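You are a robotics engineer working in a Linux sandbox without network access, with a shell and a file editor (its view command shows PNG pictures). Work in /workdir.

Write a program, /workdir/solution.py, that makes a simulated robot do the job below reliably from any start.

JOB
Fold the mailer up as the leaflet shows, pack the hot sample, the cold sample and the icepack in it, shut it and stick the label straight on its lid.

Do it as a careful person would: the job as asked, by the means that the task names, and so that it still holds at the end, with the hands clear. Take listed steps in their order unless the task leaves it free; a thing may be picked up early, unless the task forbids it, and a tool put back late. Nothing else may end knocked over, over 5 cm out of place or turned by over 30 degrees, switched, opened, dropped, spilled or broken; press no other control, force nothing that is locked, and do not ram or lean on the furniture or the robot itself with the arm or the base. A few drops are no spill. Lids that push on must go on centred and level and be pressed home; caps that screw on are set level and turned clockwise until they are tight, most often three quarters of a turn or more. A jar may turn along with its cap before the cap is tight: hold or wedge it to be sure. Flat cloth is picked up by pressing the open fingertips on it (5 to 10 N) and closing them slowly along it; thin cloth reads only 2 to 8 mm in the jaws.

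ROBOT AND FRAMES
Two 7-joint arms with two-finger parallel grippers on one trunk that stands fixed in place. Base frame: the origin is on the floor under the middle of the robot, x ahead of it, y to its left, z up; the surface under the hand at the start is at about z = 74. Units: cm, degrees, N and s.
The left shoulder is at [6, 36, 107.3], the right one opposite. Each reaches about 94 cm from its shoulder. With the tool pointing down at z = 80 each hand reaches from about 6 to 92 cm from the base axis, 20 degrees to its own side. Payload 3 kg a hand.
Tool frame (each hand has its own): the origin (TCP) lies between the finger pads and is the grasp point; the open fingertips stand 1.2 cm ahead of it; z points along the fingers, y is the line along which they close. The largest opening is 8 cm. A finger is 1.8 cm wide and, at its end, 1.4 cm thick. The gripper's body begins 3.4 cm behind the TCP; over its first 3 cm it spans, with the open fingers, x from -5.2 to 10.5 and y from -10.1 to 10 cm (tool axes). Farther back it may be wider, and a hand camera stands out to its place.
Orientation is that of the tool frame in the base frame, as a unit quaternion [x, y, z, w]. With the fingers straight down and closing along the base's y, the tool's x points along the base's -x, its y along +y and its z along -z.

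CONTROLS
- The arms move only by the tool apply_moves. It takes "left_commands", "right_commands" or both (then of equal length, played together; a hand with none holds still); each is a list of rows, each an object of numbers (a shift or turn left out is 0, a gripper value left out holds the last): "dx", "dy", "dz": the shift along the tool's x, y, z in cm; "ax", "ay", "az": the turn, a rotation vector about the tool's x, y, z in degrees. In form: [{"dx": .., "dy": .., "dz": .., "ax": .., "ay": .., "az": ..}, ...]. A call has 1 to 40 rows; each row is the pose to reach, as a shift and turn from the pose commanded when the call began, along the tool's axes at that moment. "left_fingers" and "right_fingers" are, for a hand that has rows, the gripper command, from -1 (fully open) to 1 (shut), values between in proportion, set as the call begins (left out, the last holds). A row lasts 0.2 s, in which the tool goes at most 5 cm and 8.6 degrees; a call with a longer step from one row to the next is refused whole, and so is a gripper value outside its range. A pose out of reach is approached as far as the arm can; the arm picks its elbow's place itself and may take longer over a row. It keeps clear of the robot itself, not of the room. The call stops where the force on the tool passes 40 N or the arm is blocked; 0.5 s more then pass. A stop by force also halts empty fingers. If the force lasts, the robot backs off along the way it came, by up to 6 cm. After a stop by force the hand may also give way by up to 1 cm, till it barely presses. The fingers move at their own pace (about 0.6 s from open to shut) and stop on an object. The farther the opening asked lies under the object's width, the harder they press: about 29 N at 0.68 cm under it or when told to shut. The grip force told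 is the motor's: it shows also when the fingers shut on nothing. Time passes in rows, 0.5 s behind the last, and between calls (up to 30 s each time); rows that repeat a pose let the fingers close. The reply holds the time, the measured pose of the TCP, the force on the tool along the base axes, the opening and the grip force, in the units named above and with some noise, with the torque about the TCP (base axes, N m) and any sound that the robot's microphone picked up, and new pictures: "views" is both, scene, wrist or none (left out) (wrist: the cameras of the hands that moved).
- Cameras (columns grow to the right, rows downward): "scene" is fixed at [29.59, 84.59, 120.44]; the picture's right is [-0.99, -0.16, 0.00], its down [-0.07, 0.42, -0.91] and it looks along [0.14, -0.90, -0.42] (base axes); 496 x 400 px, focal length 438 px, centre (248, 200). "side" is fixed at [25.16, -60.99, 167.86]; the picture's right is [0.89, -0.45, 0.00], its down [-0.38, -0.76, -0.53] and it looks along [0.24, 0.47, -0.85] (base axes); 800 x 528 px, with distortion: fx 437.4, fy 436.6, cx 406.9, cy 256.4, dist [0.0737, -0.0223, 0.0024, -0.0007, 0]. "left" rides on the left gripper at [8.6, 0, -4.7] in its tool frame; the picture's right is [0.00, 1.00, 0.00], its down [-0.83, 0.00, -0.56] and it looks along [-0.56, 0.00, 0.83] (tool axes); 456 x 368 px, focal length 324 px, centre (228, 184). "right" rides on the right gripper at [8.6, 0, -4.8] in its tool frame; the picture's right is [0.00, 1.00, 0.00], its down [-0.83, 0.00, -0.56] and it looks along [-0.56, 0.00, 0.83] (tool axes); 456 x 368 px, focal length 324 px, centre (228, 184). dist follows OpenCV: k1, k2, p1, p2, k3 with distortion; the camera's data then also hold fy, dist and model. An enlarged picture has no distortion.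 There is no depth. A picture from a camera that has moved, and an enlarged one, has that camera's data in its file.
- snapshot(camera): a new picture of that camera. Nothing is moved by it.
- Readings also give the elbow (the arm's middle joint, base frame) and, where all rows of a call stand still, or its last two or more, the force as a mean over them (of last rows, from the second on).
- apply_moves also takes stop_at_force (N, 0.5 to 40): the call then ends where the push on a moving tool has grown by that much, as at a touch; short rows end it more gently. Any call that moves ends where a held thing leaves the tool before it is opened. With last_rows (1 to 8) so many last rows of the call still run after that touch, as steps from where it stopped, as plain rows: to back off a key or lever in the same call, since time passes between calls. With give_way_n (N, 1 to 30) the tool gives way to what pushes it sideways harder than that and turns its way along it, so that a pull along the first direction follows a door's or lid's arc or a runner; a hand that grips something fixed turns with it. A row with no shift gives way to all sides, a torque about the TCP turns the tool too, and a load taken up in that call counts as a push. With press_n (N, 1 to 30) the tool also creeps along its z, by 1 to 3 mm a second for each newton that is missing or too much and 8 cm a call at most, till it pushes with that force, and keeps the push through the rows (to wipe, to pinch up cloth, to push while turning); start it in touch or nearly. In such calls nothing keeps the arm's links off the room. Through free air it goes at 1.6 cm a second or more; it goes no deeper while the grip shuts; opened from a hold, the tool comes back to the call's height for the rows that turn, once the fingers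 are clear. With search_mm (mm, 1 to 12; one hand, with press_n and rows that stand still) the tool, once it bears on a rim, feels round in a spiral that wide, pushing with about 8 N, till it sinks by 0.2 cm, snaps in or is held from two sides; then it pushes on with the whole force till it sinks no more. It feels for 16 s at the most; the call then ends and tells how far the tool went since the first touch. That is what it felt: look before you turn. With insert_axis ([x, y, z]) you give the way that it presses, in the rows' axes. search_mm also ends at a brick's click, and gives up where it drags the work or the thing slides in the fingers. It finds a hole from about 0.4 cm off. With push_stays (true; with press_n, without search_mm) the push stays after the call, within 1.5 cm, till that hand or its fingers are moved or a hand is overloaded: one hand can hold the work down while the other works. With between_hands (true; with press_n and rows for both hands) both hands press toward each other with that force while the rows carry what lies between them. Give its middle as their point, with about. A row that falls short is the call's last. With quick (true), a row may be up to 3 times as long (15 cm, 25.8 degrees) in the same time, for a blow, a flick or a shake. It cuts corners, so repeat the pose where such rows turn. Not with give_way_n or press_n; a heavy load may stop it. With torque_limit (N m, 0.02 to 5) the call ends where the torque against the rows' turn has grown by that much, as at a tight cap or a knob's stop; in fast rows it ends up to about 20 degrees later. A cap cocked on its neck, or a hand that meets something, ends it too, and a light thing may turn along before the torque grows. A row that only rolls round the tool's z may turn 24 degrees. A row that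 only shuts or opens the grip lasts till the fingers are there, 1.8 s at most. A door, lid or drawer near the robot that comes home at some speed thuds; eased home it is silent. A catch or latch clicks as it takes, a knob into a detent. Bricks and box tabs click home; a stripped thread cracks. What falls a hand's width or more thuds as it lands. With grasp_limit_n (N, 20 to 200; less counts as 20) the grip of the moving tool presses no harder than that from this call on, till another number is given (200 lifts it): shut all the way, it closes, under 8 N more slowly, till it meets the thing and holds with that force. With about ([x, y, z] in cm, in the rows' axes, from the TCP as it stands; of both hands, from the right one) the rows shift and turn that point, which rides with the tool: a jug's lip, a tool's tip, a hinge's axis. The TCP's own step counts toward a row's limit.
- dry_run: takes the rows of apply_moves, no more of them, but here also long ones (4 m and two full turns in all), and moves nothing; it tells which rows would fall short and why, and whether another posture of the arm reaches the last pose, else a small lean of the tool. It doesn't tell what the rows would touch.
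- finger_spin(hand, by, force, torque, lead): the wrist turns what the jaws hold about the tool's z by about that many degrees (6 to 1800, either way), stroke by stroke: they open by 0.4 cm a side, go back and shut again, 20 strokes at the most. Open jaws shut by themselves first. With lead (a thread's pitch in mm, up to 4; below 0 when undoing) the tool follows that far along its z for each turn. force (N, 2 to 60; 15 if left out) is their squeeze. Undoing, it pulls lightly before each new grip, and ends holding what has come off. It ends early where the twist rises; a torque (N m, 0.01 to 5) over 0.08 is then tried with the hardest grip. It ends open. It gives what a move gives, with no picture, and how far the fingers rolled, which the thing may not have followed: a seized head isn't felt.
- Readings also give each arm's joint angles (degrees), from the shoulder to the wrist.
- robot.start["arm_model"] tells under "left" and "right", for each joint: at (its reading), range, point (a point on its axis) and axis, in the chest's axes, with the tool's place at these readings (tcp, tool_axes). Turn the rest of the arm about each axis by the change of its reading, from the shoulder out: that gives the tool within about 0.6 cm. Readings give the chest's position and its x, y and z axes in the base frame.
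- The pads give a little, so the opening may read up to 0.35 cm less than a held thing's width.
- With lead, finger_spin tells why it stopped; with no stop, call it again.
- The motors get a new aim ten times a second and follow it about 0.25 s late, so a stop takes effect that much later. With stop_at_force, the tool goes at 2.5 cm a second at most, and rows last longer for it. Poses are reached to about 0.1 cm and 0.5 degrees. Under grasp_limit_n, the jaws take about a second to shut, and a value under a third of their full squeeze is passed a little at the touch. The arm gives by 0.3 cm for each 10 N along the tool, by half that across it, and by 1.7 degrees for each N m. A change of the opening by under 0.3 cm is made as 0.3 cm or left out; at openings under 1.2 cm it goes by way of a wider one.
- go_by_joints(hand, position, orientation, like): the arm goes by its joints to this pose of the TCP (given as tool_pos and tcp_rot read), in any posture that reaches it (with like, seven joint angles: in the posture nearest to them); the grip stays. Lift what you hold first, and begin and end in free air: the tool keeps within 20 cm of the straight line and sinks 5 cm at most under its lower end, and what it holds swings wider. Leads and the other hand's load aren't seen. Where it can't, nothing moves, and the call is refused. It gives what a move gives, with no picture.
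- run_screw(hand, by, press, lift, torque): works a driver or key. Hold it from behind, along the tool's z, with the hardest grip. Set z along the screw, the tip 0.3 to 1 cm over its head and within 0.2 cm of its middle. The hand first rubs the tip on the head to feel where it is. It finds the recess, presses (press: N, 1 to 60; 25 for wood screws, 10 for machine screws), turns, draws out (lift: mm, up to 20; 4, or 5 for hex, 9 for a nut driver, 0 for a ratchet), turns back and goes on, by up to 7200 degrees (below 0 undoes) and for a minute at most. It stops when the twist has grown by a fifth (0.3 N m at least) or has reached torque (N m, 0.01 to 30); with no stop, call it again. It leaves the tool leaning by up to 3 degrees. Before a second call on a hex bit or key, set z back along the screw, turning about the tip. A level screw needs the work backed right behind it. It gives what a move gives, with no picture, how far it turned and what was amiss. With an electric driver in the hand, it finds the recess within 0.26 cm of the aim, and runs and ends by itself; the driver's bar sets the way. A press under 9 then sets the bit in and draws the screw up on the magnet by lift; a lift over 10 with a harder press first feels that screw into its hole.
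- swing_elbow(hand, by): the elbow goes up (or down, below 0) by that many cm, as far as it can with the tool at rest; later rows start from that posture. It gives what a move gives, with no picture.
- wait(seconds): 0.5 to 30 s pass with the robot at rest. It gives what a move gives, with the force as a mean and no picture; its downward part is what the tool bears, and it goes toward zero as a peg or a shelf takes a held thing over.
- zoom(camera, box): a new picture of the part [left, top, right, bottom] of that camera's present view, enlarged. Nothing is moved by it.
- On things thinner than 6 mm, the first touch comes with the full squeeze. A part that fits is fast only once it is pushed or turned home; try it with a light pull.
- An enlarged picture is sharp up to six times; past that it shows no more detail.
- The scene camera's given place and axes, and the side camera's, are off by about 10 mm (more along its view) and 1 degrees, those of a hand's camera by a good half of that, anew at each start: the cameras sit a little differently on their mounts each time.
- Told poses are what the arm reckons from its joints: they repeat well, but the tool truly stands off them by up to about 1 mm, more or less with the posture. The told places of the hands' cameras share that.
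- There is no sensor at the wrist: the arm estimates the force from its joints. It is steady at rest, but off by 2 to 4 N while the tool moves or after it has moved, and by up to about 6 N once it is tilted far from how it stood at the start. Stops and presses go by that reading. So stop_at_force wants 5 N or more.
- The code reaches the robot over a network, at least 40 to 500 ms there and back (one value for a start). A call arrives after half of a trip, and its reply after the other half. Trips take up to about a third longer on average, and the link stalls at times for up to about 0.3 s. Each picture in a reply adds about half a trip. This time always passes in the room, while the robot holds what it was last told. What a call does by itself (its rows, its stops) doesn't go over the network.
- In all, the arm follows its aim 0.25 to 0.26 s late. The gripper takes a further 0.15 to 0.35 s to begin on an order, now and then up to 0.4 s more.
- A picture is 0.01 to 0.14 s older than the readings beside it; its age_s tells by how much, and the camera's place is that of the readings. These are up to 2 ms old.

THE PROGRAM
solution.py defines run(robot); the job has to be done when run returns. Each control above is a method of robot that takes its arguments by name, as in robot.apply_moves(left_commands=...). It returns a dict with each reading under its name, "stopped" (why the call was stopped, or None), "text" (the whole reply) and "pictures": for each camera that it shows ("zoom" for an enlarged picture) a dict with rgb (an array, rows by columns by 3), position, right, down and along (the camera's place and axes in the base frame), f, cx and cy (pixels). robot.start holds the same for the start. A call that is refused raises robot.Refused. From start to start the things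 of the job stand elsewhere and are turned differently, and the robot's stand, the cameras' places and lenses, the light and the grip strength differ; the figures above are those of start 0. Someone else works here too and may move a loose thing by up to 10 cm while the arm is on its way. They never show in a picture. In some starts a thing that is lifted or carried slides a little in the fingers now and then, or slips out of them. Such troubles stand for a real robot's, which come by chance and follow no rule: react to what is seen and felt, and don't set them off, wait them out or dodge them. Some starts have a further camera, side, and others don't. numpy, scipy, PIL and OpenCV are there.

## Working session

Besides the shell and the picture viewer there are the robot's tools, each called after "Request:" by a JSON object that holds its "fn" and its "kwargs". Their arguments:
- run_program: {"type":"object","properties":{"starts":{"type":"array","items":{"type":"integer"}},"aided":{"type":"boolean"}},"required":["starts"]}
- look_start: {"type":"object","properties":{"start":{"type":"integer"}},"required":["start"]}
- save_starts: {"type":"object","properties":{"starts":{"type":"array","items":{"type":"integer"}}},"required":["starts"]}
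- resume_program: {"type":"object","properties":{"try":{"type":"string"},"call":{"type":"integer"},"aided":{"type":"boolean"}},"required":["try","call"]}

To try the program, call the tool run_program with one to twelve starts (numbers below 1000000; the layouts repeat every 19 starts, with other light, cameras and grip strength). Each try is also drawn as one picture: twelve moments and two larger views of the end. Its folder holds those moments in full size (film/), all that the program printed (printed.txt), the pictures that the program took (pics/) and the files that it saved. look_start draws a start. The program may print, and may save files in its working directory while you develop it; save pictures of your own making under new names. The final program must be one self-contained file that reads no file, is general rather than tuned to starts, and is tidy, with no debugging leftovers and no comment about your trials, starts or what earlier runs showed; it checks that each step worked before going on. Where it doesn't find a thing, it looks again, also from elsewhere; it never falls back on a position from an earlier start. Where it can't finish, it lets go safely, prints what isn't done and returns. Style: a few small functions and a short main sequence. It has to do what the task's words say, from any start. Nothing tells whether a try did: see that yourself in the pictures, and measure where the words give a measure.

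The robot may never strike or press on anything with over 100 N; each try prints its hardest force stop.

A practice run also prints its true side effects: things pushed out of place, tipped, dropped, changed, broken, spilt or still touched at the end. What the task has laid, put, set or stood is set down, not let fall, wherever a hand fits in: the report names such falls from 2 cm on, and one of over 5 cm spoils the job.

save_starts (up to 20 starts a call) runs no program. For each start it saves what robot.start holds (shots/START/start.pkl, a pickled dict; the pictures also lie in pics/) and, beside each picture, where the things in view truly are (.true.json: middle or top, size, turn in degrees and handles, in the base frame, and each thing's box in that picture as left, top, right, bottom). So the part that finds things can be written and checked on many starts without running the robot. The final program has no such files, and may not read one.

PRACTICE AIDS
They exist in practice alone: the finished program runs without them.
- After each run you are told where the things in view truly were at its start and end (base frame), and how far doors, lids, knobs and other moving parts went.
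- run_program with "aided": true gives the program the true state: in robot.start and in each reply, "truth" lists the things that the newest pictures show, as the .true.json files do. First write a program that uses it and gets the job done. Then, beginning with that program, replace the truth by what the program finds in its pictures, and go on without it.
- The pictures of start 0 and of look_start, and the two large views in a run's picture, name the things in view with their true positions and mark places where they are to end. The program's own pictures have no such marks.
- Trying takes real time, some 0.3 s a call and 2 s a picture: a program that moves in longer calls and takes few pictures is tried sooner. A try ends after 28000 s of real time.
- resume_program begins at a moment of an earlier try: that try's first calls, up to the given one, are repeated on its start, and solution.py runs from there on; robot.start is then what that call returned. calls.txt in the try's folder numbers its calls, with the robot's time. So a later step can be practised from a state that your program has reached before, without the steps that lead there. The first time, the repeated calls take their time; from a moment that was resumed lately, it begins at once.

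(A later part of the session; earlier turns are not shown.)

Request:
{"fn": "run_program", "kwargs": {"starts": [0,2,4,6,9,12,13,14], "aided": true}}

```text
start 0: the program ran to its end; ended at 174 s after 94 calls; force stops 0; side effects: post label is still touched; picture: runs/095_start0/film.png
truly, at the start (base frame, cm): mailer middle [39.8, -4.2, 74.1], turned -117.0 degrees; hot sample middle [46.4, 27.9, 75.2], turned 55.0 degrees; mailer inside top [40.1, -4.4, 74.3], turned -117.0 degrees; cold sample middle [40.1, 31.9, 75.2], turned 58.0 degrees; icepack middle [33.7, 35.8, 75.2], turned 61.0 degrees; label middle [46.7, -46.4, 81.5], turned -66.0 degrees; mailer lid middle [55.7, -12.5, 74.1], turned to -0.0 degrees (shut 90.0, open 0.0); mailer back wall middle [47.8, -8.4, 74.1], turned to -0.0 degrees (shut 90.0, open 0.0); mailer tuck flap middle [63.2, -16.4, 74.1], turned to -0.0 degrees (shut 90.0, open 0.0); mailer left lid wing middle [61.1, -2.3, 74.1], turned to 0.0 degrees (shut 90.0, open 0.0); mailer right lid wing middle [50.4, -22.7, 74.1], turned to 0.0 degrees (shut 90.0, open 0.0); mailer left back ear middle [53.5, 2.9, 74.1], turned to 0.0 degrees (shut 90.0, open 0.0); mailer right back ear middle [41.8, -19.5, 74.1], turned to 0.0 degrees (shut 90.0, open 0.0); sample tray middle [40.1, 31.9, 74.4], turned 58.0 degrees; mailer left inner wall middle [49.2, 13.9, 74.1], turned to 0.0 degrees (shut 90.0, open 0.0); mailer left wall top middle [47.6, 10.9, 74.1], turned to 0.0 degrees (shut 90.0, open 0.0)
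truly, at the end (base frame, cm): mailer middle [39.8, -4.2, 74.1], turned -117.0 degrees; hot sample middle [46.4, -5.4, 75.1], turned -180.0 degrees; mailer inside top [40.1, -4.4, 74.3], turned -117.0 degrees; cold sample middle [46.3, -0.5, 75.1], turned 178.0 degrees; icepack middle [46.0, 5.1, 75.1], turned 179.0 degrees; label middle [47.5, -45.9, 90.9], turned -65.0 degrees; label feeder middle [49.8, -45.1, 77.7], turned -66.0 degrees; mailer right lid wing middle [50.4, -22.7, 74.2], turned to 0.0 degrees (shut 90.0, open 0.0); mailer right back ear middle [41.8, -19.5, 74.2], turned to 0.0 degrees (shut 90.0, open 0.0); mailer right inner wall middle [30.3, -22.3, 74.2], turned to -0.0 degrees (shut 90.0, open 0.0); mailer right wall top middle [31.9, -19.3, 74.2], turned to -0.0 degrees (shut 90.0, open 0.0); mailer right outer wall middle [33.5, -16.2, 74.1], turned to 0.0 degrees (shut 90.0, open 0.0); yellow t-shirt middle [74.8, -67.6, 77.6], its own corners (two of the hem, then the upper outer ends) [[71.2, -62.0, 74.6], [72.7, -65.9, 74.6], [69.8, -75.4, 74.9], [84.1, -63.8, 74.5]], the middle of its top edge [79.3, -75.5, 75.3], 25% lying open; washing basket middle [76.0, -66.8, 77.7], turned 180.0 degrees; mailer tuck flap middle [63.2, -16.4, 74.1], turned to -0.0 degrees (shut 90.0, open 0.0); mailer lid middle [55.7, -12.5, 74.1], turned to -0.0 degrees (shut 90.0, open 0.0)
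truly, parts that move: mailer lid turns from 90 (shut) to 0 (open) degrees: -0 at the start, -0 to -0 on the way, -0 at the end; mailer back wall turns from 90 (shut) to 0 (open) degrees: -0 at the start, -0 to -0 on the way, 0 at the end; mailer tuck flap turns from 90 (shut) to 0 (open) degrees: -0 at the start, -0 to -0 on the way, -0 at the end; mailer left lid wing turns from 90 (shut) to 0 (open) degrees: 0 at the start, 0 to 0 on the way, 0 at the end; mailer right lid wing turns from 90 (shut) to 0 (open) degrees: 0 at the start, 0 to 0 on the way, 0 at the end; mailer left back ear turns from 90 (shut) to 0 (open) degrees: 0 at the start, 0 to 0 on the way, 0 at the end; mailer right back ear turns from 90 (shut) to 0 (open) degrees: 0 at the start, 0 to 0 on the way, 0 at the end; mailer left inner wall turns from 90 (shut) to 0 (open) degrees: 0 at the start, 0 to 0 on the way, 0 at the end
trouble it found no way there; nothing moved

start 2: the program ran to its end; ended at 137 s after 94 calls; force stops 0; side effects: post label is still touched; icepack was let fall 2 cm into its place; picture: runs/095_start2/film.png
truly, at the start (base frame, cm): mailer middle [41.0, -11.1, 74.1], turned -100.0 degrees; hot sample middle [47.9, 28.8, 75.2], turned 68.0 degrees; mailer inside top [41.4, -11.2, 74.3], turned -100.0 degrees; cold sample middle [40.8, 31.2, 75.2], turned 71.0 degrees; icepack middle [33.7, 33.6, 75.2], turned 74.0 degrees; label middle [47.0, -46.6, 81.5], turned -74.0 degrees; sample tray middle [40.8, 31.2, 74.4], turned 71.0 degrees; mailer left inner wall middle [44.7, 8.9, 74.1], turned to 0.0 degrees (shut 90.0, open 0.0); mailer back wall middle [49.9, -12.8, 74.1], turned to -0.0 degrees (shut 90.0, open 0.0); mailer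 left wall top middle [44.1, 5.6, 74.1], turned to 0.0 degrees (shut 90.0, open 0.0); mailer lid middle [58.7, -14.4, 74.1], turned to -0.0 degrees (shut 90.0, open 0.0); mailer right lid wing middle [56.6, -25.8, 74.1], turned to 0.0 degrees (shut 90.0, open 0.0); mailer right back ear middle [47.5, -25.2, 74.1], turned to 0.0 degrees (shut 90.0, open 0.0); mailer left outer wall middle [43.5, 2.1, 74.1], turned to -0.0 degrees (shut 90.0, open 0.0); mailer tuck flap middle [67.0, -16.0, 74.1], turned to -0.0 degrees (shut 90.0, open 0.0); mailer left lid wing middle [60.8, -3.1, 74.1], turned to 0.0 degrees (shut 90.0, open 0.0)
truly, at the end (base frame, cm): mailer middle [41.0, -11.1, 74.1], turned -100.0 degrees; hot sample middle [46.4, -5.3, 75.1], turned -178.0 degrees; mailer inside top [41.4, -11.2, 74.3], turned -100.0 degrees; cold sample middle [46.5, -0.6, 75.1], turned -177.0 degrees; icepack middle [46.1, 5.1, 75.1], turned 178.0 degrees; label middle [47.7, -46.6, 91.1], turned -75.0 degrees; label feeder middle [50.2, -45.7, 77.7], turned -74.0 degrees; mailer right inner wall middle [37.3, -31.2, 74.2], turned to -0.0 degrees (shut 90.0, open 0.0); mailer right wall top middle [37.9, -27.8, 74.2], turned to -0.0 degrees (shut 90.0, open 0.0); mailer right back ear middle [47.5, -25.2, 74.1], turned to 0.0 degrees (shut 90.0, open 0.0); mailer right outer wall middle [38.5, -24.4, 74.2], turned to 0.0 degrees (shut 90.0, open 0.0); mailer right lid wing middle [56.6, -25.8, 74.1], turned to -0.0 degrees (shut 90.0, open 0.0); mailer right front ear middle [29.9, -21.9, 74.2], turned to -0.0 degrees (shut 90.0, open 0.0); yellow t-shirt middle [74.8, -67.5, 77.6], its own corners (two of the hem, then the upper outer ends) [[71.3, -61.9, 74.6], [72.7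, -65.9, 74.6], [69.9, -75.4, 74.9], [84.1, -63.8, 74.5]], the middle of its top edge [79.4, -75.5, 75.3], 25% lying open; mailer back wall middle [49.9, -12.8, 74.1], turned to 0.0 degrees (shut 90.0, open 0.0); mailer lid middle [58.7, -14.4, 74.1], turned to -0.0 degrees (shut 90.0, open 0.0)
truly, parts that move: mailer left inner wall turns from 90 (shut) to 0 (open) degrees: 0 at the start, 0 to 0 on the way, 0 at the end; mailer back wall turns from 90 (shut) to 0 (open) degrees: -0 at the start, -0 to -0 on the way, 0 at the end; mailer left wall top turns from 90 (shut) to 0 (open) degrees: 0 at the start, 0 to 0.1 on the way, -0 at the end; mailer lid turns from 90 (shut) to 0 (open) degrees: -0 at the start, -0 to -0 on the way, -0 at the end; mailer right lid wing turns from 90 (shut) to 0 (open) degrees: 0 at the start, 0 to 0 on the way, -0 at the end; mailer right back ear turns from 90 (shut) to 0 (open) degrees: 0 at the start, 0 to 0 on the way, 0 at the end; mailer left outer wall turns from 90 (shut) to 0 (open) degrees: -0 at the start, -0 to -0 on the way, -0 at the end; mailer tuck flap turns from 90 (shut) to 0 (open) degrees: -0 at the start, -0 to -0 on the way, -0 at the end
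trouble it found no way there; nothing moved

start 4: the program ran to its end; ended at 46 s after 25 calls; force stops 0; side effects: none; picture: runs/095_start4/film.png
truly, at the start (base frame, cm): mailer middle [41.0, 8.3, 74.1], turned -61.0 degrees; hot sample middle [43.3, 41.9, 75.2], turned -109.0 degrees; mailer inside top [41.4, 8.5, 74.3], turned -61.0 degrees; cold sample middle [50.5, 39.8, 75.2], turned -106.0 degrees; icepack middle [57.7, 37.7, 75.2], turned -103.0 degrees; label middle [46.3, -32.1, 81.5], turned -100.0 degrees; mailer right wall top middle [49.2, -6.6, 74.1], turned to 0.0 degrees (shut 90.0, open 0.0); mailer right outer wall middle [47.5, -3.5, 74.1], turned to -0.0 degrees (shut 90.0, open 0.0); mailer right inner wall middle [50.8, -9.6, 74.1], turned to 0.0 degrees (shut 90.0, open 0.0); mailer right front ear middle [39.3, -7.0, 74.1], turned to -0.0 degrees (shut 90.0, open 0.0); mailer right back ear middle [54.9, 1.5, 74.1], turned to 0.0 degrees (shut 90.0, open 0.0); mailer front wall middle [33.1, 4.0, 74.1], turned to 0.0 degrees (shut 90.0, open 0.0); mailer back wall middle [49.0, 12.7, 74.1], turned to -0.0 degrees (shut 90.0, open 0.0); mailer right lid wing middle [62.4, 6.8, 74.1], turned to 0.0 degrees (shut 90.0, open 0.0); sample tray middle [50.5, 39.8, 74.4], turned -106.0 degrees; label feeder middle [49.5, -32.6, 77.7], turned -100.0 degrees
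truly, at the end (base frame, cm): mailer middle [41.0, 8.3, 74.1], turned -61.0 degrees; hot sample middle [43.3, 41.9, 75.2], turned -109.0 degrees; mailer inside top [41.4, 8.5, 74.3], turned -61.0 degrees; cold sample middle [50.5, 39.8, 75.2], turned -106.0 degrees; icepack middle [57.7, 37.7, 75.2], turned -103.0 degrees; label middle [46.3, -32.1, 81.5], turned -100.0 degrees; mailer front wall middle [33.1, 4.0, 74.1], turned to 0.0 degrees (shut 90.0, open 0.0); mailer back wall middle [49.0, 12.7, 74.1], turned to -0.0 degrees (shut 90.0, open 0.0); mailer left outer wall middle [34.6, 20.1, 74.1], turned to -0.0 degrees (shut 90.0, open 0.0); mailer right outer wall middle [47.5, -3.5, 74.1], turned to -0.0 degrees (shut 90.0, open 0.0); mailer left front ear middle [27.2, 15.1, 74.1], turned to -0.0 degrees (shut 90.0, open 0.0); mailer left back ear middle [42.8, 23.7, 74.1], turned to 0.0 degrees (shut 90.0, open 0.0); mailer right front ear middle [39.3, -7.0, 74.1], turned to -0.0 degrees (shut 90.0, open 0.0); mailer left wall top middle [32.9, 23.2, 74.1], turned to 0.0 degrees (shut 90.0, open 0.0); mailer right back ear middle [54.9, 1.5, 74.1], turned to 0.0 degrees (shut 90.0, open 0.0); mailer right wall top middle [49.2, -6.6, 74.1], turned to 0.0 degrees (shut 90.0, open 0.0)
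truly, parts that move: mailer right wall top turns from 90 (shut) to 0 (open) degrees: 0 at the start, 0 to 0 on the way, 0 at the end; mailer right outer wall turns from 90 (shut) to 0 (open) degrees: -0 at the start, -0 to -0 on the way, -0 at the end; mailer right inner wall turns from 90 (shut) to 0 (open) degrees: 0 at the start, 0 to 0 on the way, 0 at the end; mailer right front ear turns from 90 (shut) to 0 (open) degrees: -0 at the start, -0 to -0 on the way, -0 at the end; mailer right back ear turns from 90 (shut) to 0 (open) degrees: 0 at the start, 0 to 0 on the way, 0 at the end; mailer front wall turns from 90 (shut) to 0 (open) degrees: 0 at the start, 0 to 0 on the way, 0 at the end; mailer back wall turns from 90 (shut) to 0 (open) degrees: -0 at the start, -0 to -0 on the way, -0 at the end; mailer right lid wing turns from 90 (shut) to 0 (open) degrees: 0 at the start, 0 to 0 on the way, 0 at the end
trouble stopped (right hand): the arm was blocked (forearm on something outside); the commanded pose is now 
FAILED crease the tuck flap Trouble('stopped in row 4 (right hand): the arm was blocked; the commanded pose is now the measured one')

start 6: the program ran to its end; ended at 139 s after 76 calls; force stops 0; side effects: none; picture: runs/095_start6/film.png
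truly, at the start (base frame, cm): mailer middle [49.0, -3.7, 74.1], turned -80.0 degrees; hot sample middle [56.5, 39.3, 75.2], turned 96.0 degrees; mailer inside top [49.4, -3.6, 74.3], turned -80.0 degrees; cold sample middle [49.1, 38.2, 75.2], turned 99.0 degrees; icepack middle [41.7, 37.1, 75.2], turned 102.0 degrees; label middle [63.1, -39.0, 81.5], turned -88.0 degrees; mailer right back ear middle [59.9, -14.6, 74.1], turned to 0.0 degrees (shut 90.0, open 0.0); sample tray middle [49.1, 38.2, 74.4], turned 99.0 degrees; mailer right lid wing middle [68.7, -12.0, 74.1], turned to 0.0 degrees (shut 90.0, open 0.0); mailer right outer wall middle [51.3, -17.0, 74.1], turned to -0.0 degrees (shut 90.0, open 0.0); mailer right wall top middle [51.9, -20.4, 74.1], turned to 0.0 degrees (shut 90.0, open 0.0); mailer right inner wall middle [52.5, -23.8, 74.1], turned to 0.0 degrees (shut 90.0, open 0.0); mailer back wall middle [57.9, -2.2, 74.1], turned to -0.0 degrees (shut 90.0, open 0.0); mailer lid middle [66.7, -0.6, 74.1], turned to -0.0 degrees (shut 90.0, open 0.0); label feeder middle [66.4, -38.8, 77.7], turned -88.0 degrees; mailer right front ear middle [42.4, -17.7, 74.1], turned to -0.0 degrees (shut 90.0, open 0.0)
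truly, at the end (base frame, cm): mailer middle [49.0, -3.7, 74.1], turned -80.0 degrees; hot sample middle [46.4, -5.4, 75.1], turned -178.0 degrees; mailer inside top [49.4, -3.6, 74.3], turned -80.0 degrees; cold sample middle [46.3, -0.7, 75.1], turned 178.0 degrees; icepack middle [46.1, 5.1, 75.1], turned 180.0 degrees; label middle [63.1, -39.0, 81.5], turned -88.0 degrees; label feeder middle [66.4, -38.8, 77.7], turned -88.0 degrees; mailer right inner wall middle [52.5, -23.8, 74.2], turned to -0.0 degrees (shut 90.0, open 0.0); mailer left inner wall middle [45.5, 16.4, 74.2], turned to -0.0 degrees (shut 90.0, open 0.0); mailer right wall top middle [51.9, -20.4, 74.2], turned to -0.0 degrees (shut 90.0, open 0.0); mailer left wall top middle [46.1, 13.0, 74.2], turned to -0.0 degrees (shut 90.0, open 0.0); mailer left front ear middle [38.1, 7.2, 74.2], turned to 0.0 degrees (shut 90.0, open 0.0); mailer left outer wall middle [46.7, 9.6, 74.1], turned to 0.0 degrees (shut 90.0, open 0.0); yellow t-shirt middle [84.8, -62.5, 77.6], its own corners (two of the hem, then the upper outer ends) [[81.3, -56.9, 74.6], [82.7, -60.9, 74.6], [79.9, -70.4, 74.9], [94.1, -58.8, 74.5]], the middle of its top edge [89.4, -70.5, 75.3], 25% lying open; mailer right outer wall middle [51.3, -17.0, 74.2], turned to 0.0 degrees (shut 90.0, open 0.0); washing basket middle [86.0, -61.8, 77.7], turned -180.0 degrees
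truly, parts that move: mailer right back ear turns from 90 (shut) to 0 (open) degrees: 0 at the start, 0 to 0 on the way, 0 at the end; mailer right lid wing turns from 90 (shut) to 0 (open) degrees: 0 at the start, 0 to 0 on the way, 0 at the end; mailer right outer wall turns from 90 (shut) to 0 (open) degrees: -0 at the start, -0 to -0 on the way, 0 at the end; mailer right wall top turns from 90 (shut) to 0 (open) degrees: 0 at the start, 0 to 0 on the way, -0 at the end; mailer right inner wall turns from 90 (shut) to 0 (open) degrees: 0 at the start, 0 to 0 on the way, -0 at the end; mailer back wall turns from 90 (shut) to 0 (open) degrees: -0 at the start, -0 to -0 on the way, 0 at the end; mailer lid turns from 90 (shut) to 0 (open) degrees: -0 at the start, -0 to -0 on the way, -0 at the end; mailer right front ear turns from 90 (shut) to 0 (open) degrees: -0 at the start, -0 to -0 on the way, 0 at the end
trouble stopped (right hand): the arm was blocked; the commanded pose is now the measured one
FAILED peel off the label Trouble('stopped in row 4 (right hand): the arm was blocked; the commanded pose is now the measured one')

start 9: the program ran to its end; ended at 40 s after 25 calls; force stops 0; side effects: none; picture: runs/095_start9/film.png
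truly, at the start (base frame, cm): mailer middle [40.4, 1.6, 74.1], turned -109.0 degrees; hot sample middle [52.0, 47.3, 75.2], turned -161.0 degrees; mailer inside top [40.7, 1.4, 74.3], turned -109.0 degrees; cold sample middle [54.8, 40.3, 75.2], turned -158.0 degrees; icepack middle [57.5, 33.3, 75.2], turned -155.0 degrees; label middle [48.4, -36.0, 81.5], turned -92.0 degrees; sample tray middle [54.8, 40.3, 74.4], turned -158.0 degrees; sample box leaflet middle [80.8, -0.2, 87.3], turned -89.0 degrees; mailer left inner wall middle [47.2, 20.8, 74.1], turned to 0.0 degrees (shut 90.0, open 0.0); mailer tuck flap middle [65.3, -7.3, 74.1], turned to -0.0 degrees (shut 90.0, open 0.0); mailer left wall top middle [46.0, 17.6, 74.1], turned to 0.0 degrees (shut 90.0, open 0.0); mailer lid middle [57.3, -4.4, 74.1], turned to -0.0 degrees (shut 90.0, open 0.0); mailer right lid wing middle [53.5, -15.3, 74.1], turned to 0.0 degrees (shut 90.0, open 0.0); mailer left outer wall middle [44.9, 14.3, 74.1], turned to -0.0 degrees (shut 90.0, open 0.0); mailer left front ear middle [36.2, 16.4, 74.1], turned to -0.0 degrees (shut 90.0, open 0.0); mailer left lid wing middle [61.2, 6.4, 74.1], turned to 0.0 degrees (shut 90.0, open 0.0)
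truly, at the end (base frame, cm): mailer middle [40.4, 1.6, 74.1], turned -109.0 degrees; hot sample middle [52.0, 47.3, 75.2], turned -161.0 degrees; mailer inside top [40.7, 1.4, 74.3], turned -109.0 degrees; cold sample middle [54.8, 40.3, 75.2], turned -158.0 degrees; icepack middle [57.5, 33.3, 75.2], turned -155.0 degrees; label middle [48.4, -36.0, 81.5], turned -92.0 degrees; mailer left outer wall middle [44.9, 14.3, 74.1], turned to -0.0 degrees (shut 90.0, open 0.0); mailer left front ear middle [36.2, 16.4, 74.1], turned to -0.0 degrees (shut 90.0, open 0.0); mailer front wall middle [31.9, 4.6, 74.1], turned to 0.0 degrees (shut 90.0, open 0.0); mailer left wall top middle [46.0, 17.6, 74.1], turned to 0.0 degrees (shut 90.0, open 0.0); mailer left back ear middle [53.0, 10.5, 74.1], turned to 0.0 degrees (shut 90.0, open 0.0); mailer left inner wall middle [47.2, 20.8, 74.1], turned to 0.0 degrees (shut 90.0, open 0.0); mailer back wall middle [48.9, -1.5, 74.1], turned to -0.0 degrees (shut 90.0, open 0.0); mailer right front ear middle [27.8, -7.4, 74.1], turned to -0.0 degrees (shut 90.0, open 0.0); mailer right outer wall middle [35.9, -11.2, 74.1], turned to -0.0 degrees (shut 90.0, open 0.0); mailer left lid wing middle [61.2, 6.4, 74.1], turned to 0.0 degrees (shut 90.0, open 0.0)
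truly, parts that move: mailer left inner wall turns from 90 (shut) to 0 (open) degrees: 0 at the start, 0 to 0 on the way, 0 at the end; mailer tuck flap turns from 90 (shut) to 0 (open) degrees: -0 at the start, -0 to -0 on the way, -0 at the end; mailer left wall top turns from 90 (shut) to 0 (open) degrees: 0 at the start, 0 to 0 on the way, 0 at the end; mailer lid turns from 90 (shut) to 0 (open) degrees: -0 at the start, -0 to -0 on the way, -0 at the end; mailer right lid wing turns from 90 (shut) to 0 (open) degrees: 0 at the start, 0 to 0 on the way, 0 at the end; mailer left outer wall turns from 90 (shut) to 0 (open) degrees: -0 at the start, -0 to -0 on the way, -0 at the end; mailer left front ear turns from 90 (shut) to 0 (open) degrees: -0 at the start, -0 to -0 on the way, -0 at the end; mailer left lid wing turns from 90 (shut) to 0 (open) degrees: 0 at the start, 0 to 0 on the way, 0 at the end
trouble stopped (right hand): the arm was blocked (forearm on something outside); the commanded pose is now 
FAILED crease the tuck flap Trouble('stopped in row 5 (right hand): the arm was blocked (forearm on something outside); the commanded pose is now the measured one')

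start 12: the program ran to its end; ended at 79 s after 50 calls; force stops 0; side effects: none; picture: runs/095_start12/film.png
truly, at the start (base frame, cm): mailer middle [52.4, -16.1, 74.1], turned -83.0 degrees; hot sample middle [49.0, 26.9, 75.2], turned -117.0 degrees; mailer inside top [52.8, -16.0, 74.3], turned -83.0 degrees; cold sample middle [55.9, 23.8, 75.2], turned -114.0 degrees; icepack middle [62.7, 20.6, 75.2], turned -111.0 degrees; label middle [58.8, -52.1, 81.5], turned -65.0 degrees; sample tray middle [55.9, 23.8, 74.4], turned -114.0 degrees; mailer right wall top middle [54.4, -33.0, 74.1], turned to 0.0 degrees (shut 90.0, open 0.0); mailer right outer wall middle [54.0, -29.5, 74.1], turned to -0.0 degrees (shut 90.0, open 0.0); mailer right inner wall middle [54.8, -36.4, 74.1], turned to 0.0 degrees (shut 90.0, open 0.0); mailer right front ear middle [45.0, -29.6, 74.1], turned to -0.0 degrees (shut 90.0, open 0.0); mailer right back ear middle [62.7, -27.6, 74.1], turned to 0.0 degrees (shut 90.0, open 0.0); mailer left inner wall middle [50.1, 4.2, 74.1], turned to 0.0 degrees (shut 90.0, open 0.0); label feeder middle [61.8, -50.7, 77.7], turned -65.0 degrees; mailer left back ear middle [59.9, -2.5, 74.1], turned to 0.0 degrees (shut 90.0, open 0.0); mailer left wall top middle [50.5, 0.8, 74.1], turned to 0.0 degrees (shut 90.0, open 0.0)
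truly, at the end (base frame, cm): mailer middle [52.4, -16.1, 74.1], turned -83.0 degrees; hot sample middle [49.0, 26.9, 75.2], turned -117.0 degrees; mailer inside top [52.8, -16.0, 74.3], turned -83.0 degrees; cold sample middle [55.9, 23.8, 75.2], turned -114.0 degrees; icepack middle [62.7, 20.6, 75.2], turned -111.0 degrees; label middle [58.8, -52.1, 81.5], turned -65.0 degrees; sample tray middle [55.9, 23.8, 74.4], turned -114.0 degrees; mailer left inner wall middle [50.1, 4.2, 74.1], turned to 0.0 degrees (shut 90.0, open 0.0); mailer left wall top middle [50.5, 0.8, 74.1], turned to 0.0 degrees (shut 90.0, open 0.0); mailer left back ear middle [59.9, -2.5, 74.1], turned to 0.0 degrees (shut 90.0, open 0.0); mailer left outer wall middle [50.9, -2.7, 74.1], turned to -0.0 degrees (shut 90.0, open 0.0); mailer left lid wing middle [69.0, -2.6, 74.1], turned to 0.0 degrees (shut 90.0, open 0.0); mailer left front ear middle [42.1, -4.6, 74.1], turned to -0.0 degrees (shut 90.0, open 0.0); mailer right front ear middle [45.0, -29.6, 74.1], turned to -0.0 degrees (shut 90.0, open 0.0); mailer front wall middle [43.5, -17.1, 74.1], turned to 0.0 degrees (shut 90.0, open 0.0); mailer right outer wall middle [54.0, -29.5, 74.1], turned to -0.0 degrees (shut 90.0, open 0.0)
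truly, parts that move: mailer right wall top turns from 90 (shut) to 0 (open) degrees: 0 at the start, 0 to 0 on the way, 0 at the end; mailer right outer wall turns from 90 (shut) to 0 (open) degrees: -0 at the start, -0 to -0 on the way, -0 at the end; mailer right inner wall turns from 90 (shut) to 0 (open) degrees: 0 at the start, 0 to 0 on the way, 0 at the end; mailer right front ear turns from 90 (shut) to 0 (open) degrees: -0 at the start, -0 to -0 on the way, -0 at the end; mailer right back ear turns from 90 (shut) to 0 (open) degrees: 0 at the start, 0 to 0 on the way, 0 at the end; mailer left inner wall turns from 90 (shut) to 0 (open) degrees: 0 at the start, 0 to 0 on the way, 0 at the end; mailer left back ear turns from 90 (shut) to 0 (open) degrees: 0 at the start, 0 to 0 on the way, 0 at the end; mailer left wall top turns from 90 (shut) to 0 (open) degrees: 0 at the start, 0 to 0 on the way, 0 at the end
trouble a pose was out of reach
trouble a pose was out of reach
missed pack the cold sample the cold sample has been moved
missed pack the cold sample the cold sample has been moved
missed pack the cold sample the cold sample has been moved
missed pack the cold sample the cold sample has been moved
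FAILED pack the cold sample Missed('the cold sample has been moved')

start 13: the program ran to its end; ended at 156 s after 101 calls; force stops 0; side effects: post label is still touched; picture: runs/095_start13/film.png
truly, at the start (base frame, cm): mailer middle [52.7, -5.1, 74.1], turned -69.0 degrees; hot sample middle [59.3, 24.1, 75.2], turned 35.0 degrees; mailer inside top [53.1, -5.0, 74.3], turned -69.0 degrees; cold sample middle [54.7, 30.0, 75.2], turned 38.0 degrees; icepack middle [50.1, 35.9, 75.2], turned 41.0 degrees; label middle [62.8, -41.4, 81.5], turned -98.0 degrees; mailer right front ear middle [48.9, -20.1, 74.1], turned to -0.0 degrees (shut 90.0, open 0.0); mailer right outer wall middle [57.5, -17.8, 74.1], turned to -0.0 degrees (shut 90.0, open 0.0); mailer front wall middle [44.3, -8.4, 74.1], turned to 0.0 degrees (shut 90.0, open 0.0); mailer right wall top middle [58.7, -21.0, 74.1], turned to 0.0 degrees (shut 90.0, open 0.0); mailer right inner wall middle [60.0, -24.2, 74.1], turned to 0.0 degrees (shut 90.0, open 0.0); mailer right back ear middle [65.5, -13.8, 74.1], turned to 0.0 degrees (shut 90.0, open 0.0); mailer back wall middle [61.2, -1.9, 74.1], turned to -0.0 degrees (shut 90.0, open 0.0); sample tray middle [54.7, 30.0, 74.4], turned 38.0 degrees; mailer left front ear middle [39.9, 3.5, 74.1], turned to -0.0 degrees (shut 90.0, open 0.0); mailer left outer wall middle [47.9, 7.5, 74.1], turned to -0.0 degrees (shut 90.0, open 0.0)
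truly, at the end (base frame, cm): mailer middle [52.7, -5.1, 74.1], turned -69.0 degrees; hot sample middle [46.6, -7.4, 75.1], turned -179.0 degrees; mailer inside top [53.1, -5.0, 74.3], turned -69.0 degrees; cold sample middle [46.5, -2.6, 75.1], turned 179.0 degrees; icepack middle [46.2, 3.1, 75.1], turned 180.0 degrees; label middle [37.6, -4.4, 82.0], turned -93.0 degrees; mailer front wall middle [44.3, -8.4, 74.1], turned to 0.0 degrees (shut 90.0, open 0.0); mailer left front ear middle [39.9, 3.5, 74.2], turned to 0.0 degrees (shut 90.0, open 0.0); mailer left outer wall middle [47.9, 7.5, 74.1], turned to 0.0 degrees (shut 90.0, open 0.0); mailer left wall top middle [46.6, 10.7, 74.2], turned to -0.0 degrees (shut 90.0, open 0.0); mailer right front ear middle [48.9, -20.1, 74.2], turned to 0.0 degrees (shut 90.0, open 0.0); mailer left inner wall middle [45.4, 13.9, 74.2], turned to -0.0 degrees (shut 90.0, open 0.0); mailer back wall middle [61.2, -1.9, 74.1], turned to -0.0 degrees (shut 90.0, open 0.0); mailer left back ear middle [56.5, 9.8, 74.2], turned to 0.0 degrees (shut 90.0, open 0.0); mailer right outer wall middle [57.5, -17.8, 74.1], turned to 0.0 degrees (shut 90.0, open 0.0); mailer right wall top middle [58.7, -21.0, 74.2], turned to -0.0 degrees (shut 90.0, open 0.0)
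truly, parts that move: mailer right front ear turns from 90 (shut) to 0 (open) degrees: -0 at the start, -0 to -0 on the way, 0 at the end; mailer right outer wall turns from 90 (shut) to 0 (open) degrees: -0 at the start, -0 to -0 on the way, 0 at the end; mailer front wall turns from 90 (shut) to 0 (open) degrees: 0 at the start, 0 to 0 on the way, 0 at the end; mailer right wall top turns from 90 (shut) to 0 (open) degrees: 0 at the start, 0 to 0 on the way, -0 at the end; mailer right inner wall turns from 90 (shut) to 0 (open) degrees: 0 at the start, 0 to 0 on the way, -0 at the end; mailer right back ear turns from 90 (shut) to 0 (open) degrees: 0 at the start, 0 to 0 on the way, -0 at the end; mailer back wall turns from 90 (shut) to 0 (open) degrees: -0 at the start, -0 to -0 on the way, -0 at the end; mailer left front ear turns from 90 (shut) to 0 (open) degrees: -0 at the start, -0 to -0 on the way, 0 at the end

start 14: the program ran to its end; ended at 174 s after 97 calls; force stops 0; side effects: post label is still touched; picture: runs/095_start14/film.png
truly, at the start (base frame, cm): mailer middle [40.0, -7.4, 74.1], turned -104.0 degrees; hot sample middle [43.0, 31.6, 75.2], turned -134.0 degrees; mailer inside top [40.4, -7.5, 74.3], turned -104.0 degrees; cold sample middle [48.6, 26.7, 75.2], turned -131.0 degrees; icepack middle [54.3, 21.7, 75.2], turned -128.0 degrees; label middle [53.4, -43.9, 81.5], turned -106.0 degrees; sample tray middle [48.6, 26.7, 74.4], turned -131.0 degrees; mailer left inner wall middle [45.1, 12.3, 74.1], turned to 0.0 degrees (shut 90.0, open 0.0); mailer right lid wing middle [54.5, -23.1, 74.1], turned to 0.0 degrees (shut 90.0, open 0.0); mailer right back ear middle [45.5, -21.9, 74.1], turned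 to 0.0 degrees (shut 90.0, open 0.0); mailer left wall top middle [44.2, 9.0, 74.1], turned to 0.0 degrees (shut 90.0, open 0.0); mailer lid middle [57.4, -11.9, 74.1], turned to -0.0 degrees (shut 90.0, open 0.0); mailer back wall middle [48.8, -9.7, 74.1], turned to -0.0 degrees (shut 90.0, open 0.0); mailer tuck flap middle [65.6, -14.1, 74.1], turned to -0.0 degrees (shut 90.0, open 0.0); mailer left outer wall middle [43.3, 5.6, 74.1], turned to -0.0 degrees (shut 90.0, open 0.0); mailer right outer wall middle [36.6, -20.5, 74.1], turned to -0.0 degrees (shut 90.0, open 0.0)
truly, at the end (base frame, cm): mailer middle [40.0, -7.4, 74.1], turned -104.0 degrees; hot sample middle [46.0, -10.4, 75.1], turned 1.0 degrees; mailer inside top [40.4, -7.5, 74.3], turned -104.0 degrees; cold sample middle [46.2, -5.5, 75.1], turned 0.0 degrees; icepack middle [46.1, 0.0, 75.1], turned 0.0 degrees; label middle [37.7, -6.1, 81.5], turned -9.0 degrees; mailer back wall middle [48.8, -9.7, 74.1], turned to 0.0 degrees (shut 90.0, open 0.0); mailer front wall middle [31.2, -5.2, 74.1], turned to -0.0 degrees (shut 90.0, open 0.0); mailer left outer wall middle [43.3, 5.6, 74.2], turned to 0.0 degrees (shut 90.0, open 0.0); mailer left back ear middle [51.8, 2.5, 74.2], turned to 0.0 degrees (shut 90.0, open 0.0); mailer right outer wall middle [36.6, -20.5, 74.1], turned to 0.0 degrees (shut 90.0, open 0.0); mailer right back ear middle [45.5, -21.9, 74.2], turned to 0.0 degrees (shut 90.0, open 0.0); mailer left front ear middle [34.5, 7.0, 74.1], turned to 0.0 degrees (shut 90.0, open 0.0); mailer left wall top middle [44.2, 9.0, 74.2], turned to -0.0 degrees (shut 90.0, open 0.0); mailer lid middle [57.4, -11.9, 74.1], turned to -0.0 degrees (shut 90.0, open 0.0); mailer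 right front ear middle [28.2, -17.4, 74.2], turned to -0.0 degrees (shut 90.0, open 0.0)
truly, parts that move: mailer left inner wall turns from 90 (shut) to 0 (open) degrees: 0 at the start, 0 to 0 on the way, -0 at the end; mailer right lid wing turns from 90 (shut) to 0 (open) degrees: 0 at the start, 0 to 0 on the way, 0 at the end; mailer right back ear turns from 90 (shut) to 0 (open) degrees: 0 at the start, 0 to 0 on the way, 0 at the end; mailer left wall top turns from 90 (shut) to 0 (open) degrees: 0 at the start, 0 to 0 on the way, -0 at the end; mailer lid turns from 90 (shut) to 0 (open) degrees: -0 at the start, -0 to -0 on the way, -0 at the end; mailer back wall turns from 90 (shut) to 0 (open) degrees: -0 at the start, -0 to -0 on the way, 0 at the end; mailer tuck flap turns from 90 (shut) to 0 (open) degrees: -0 at the start, -0 to -0 on the way, -0 at the end; mailer left outer wall turns from 90 (shut) to 0 (open) degrees: -0 at the start, -0 to -0 on the way, 0 at the end
trouble a pose was out of reach
```

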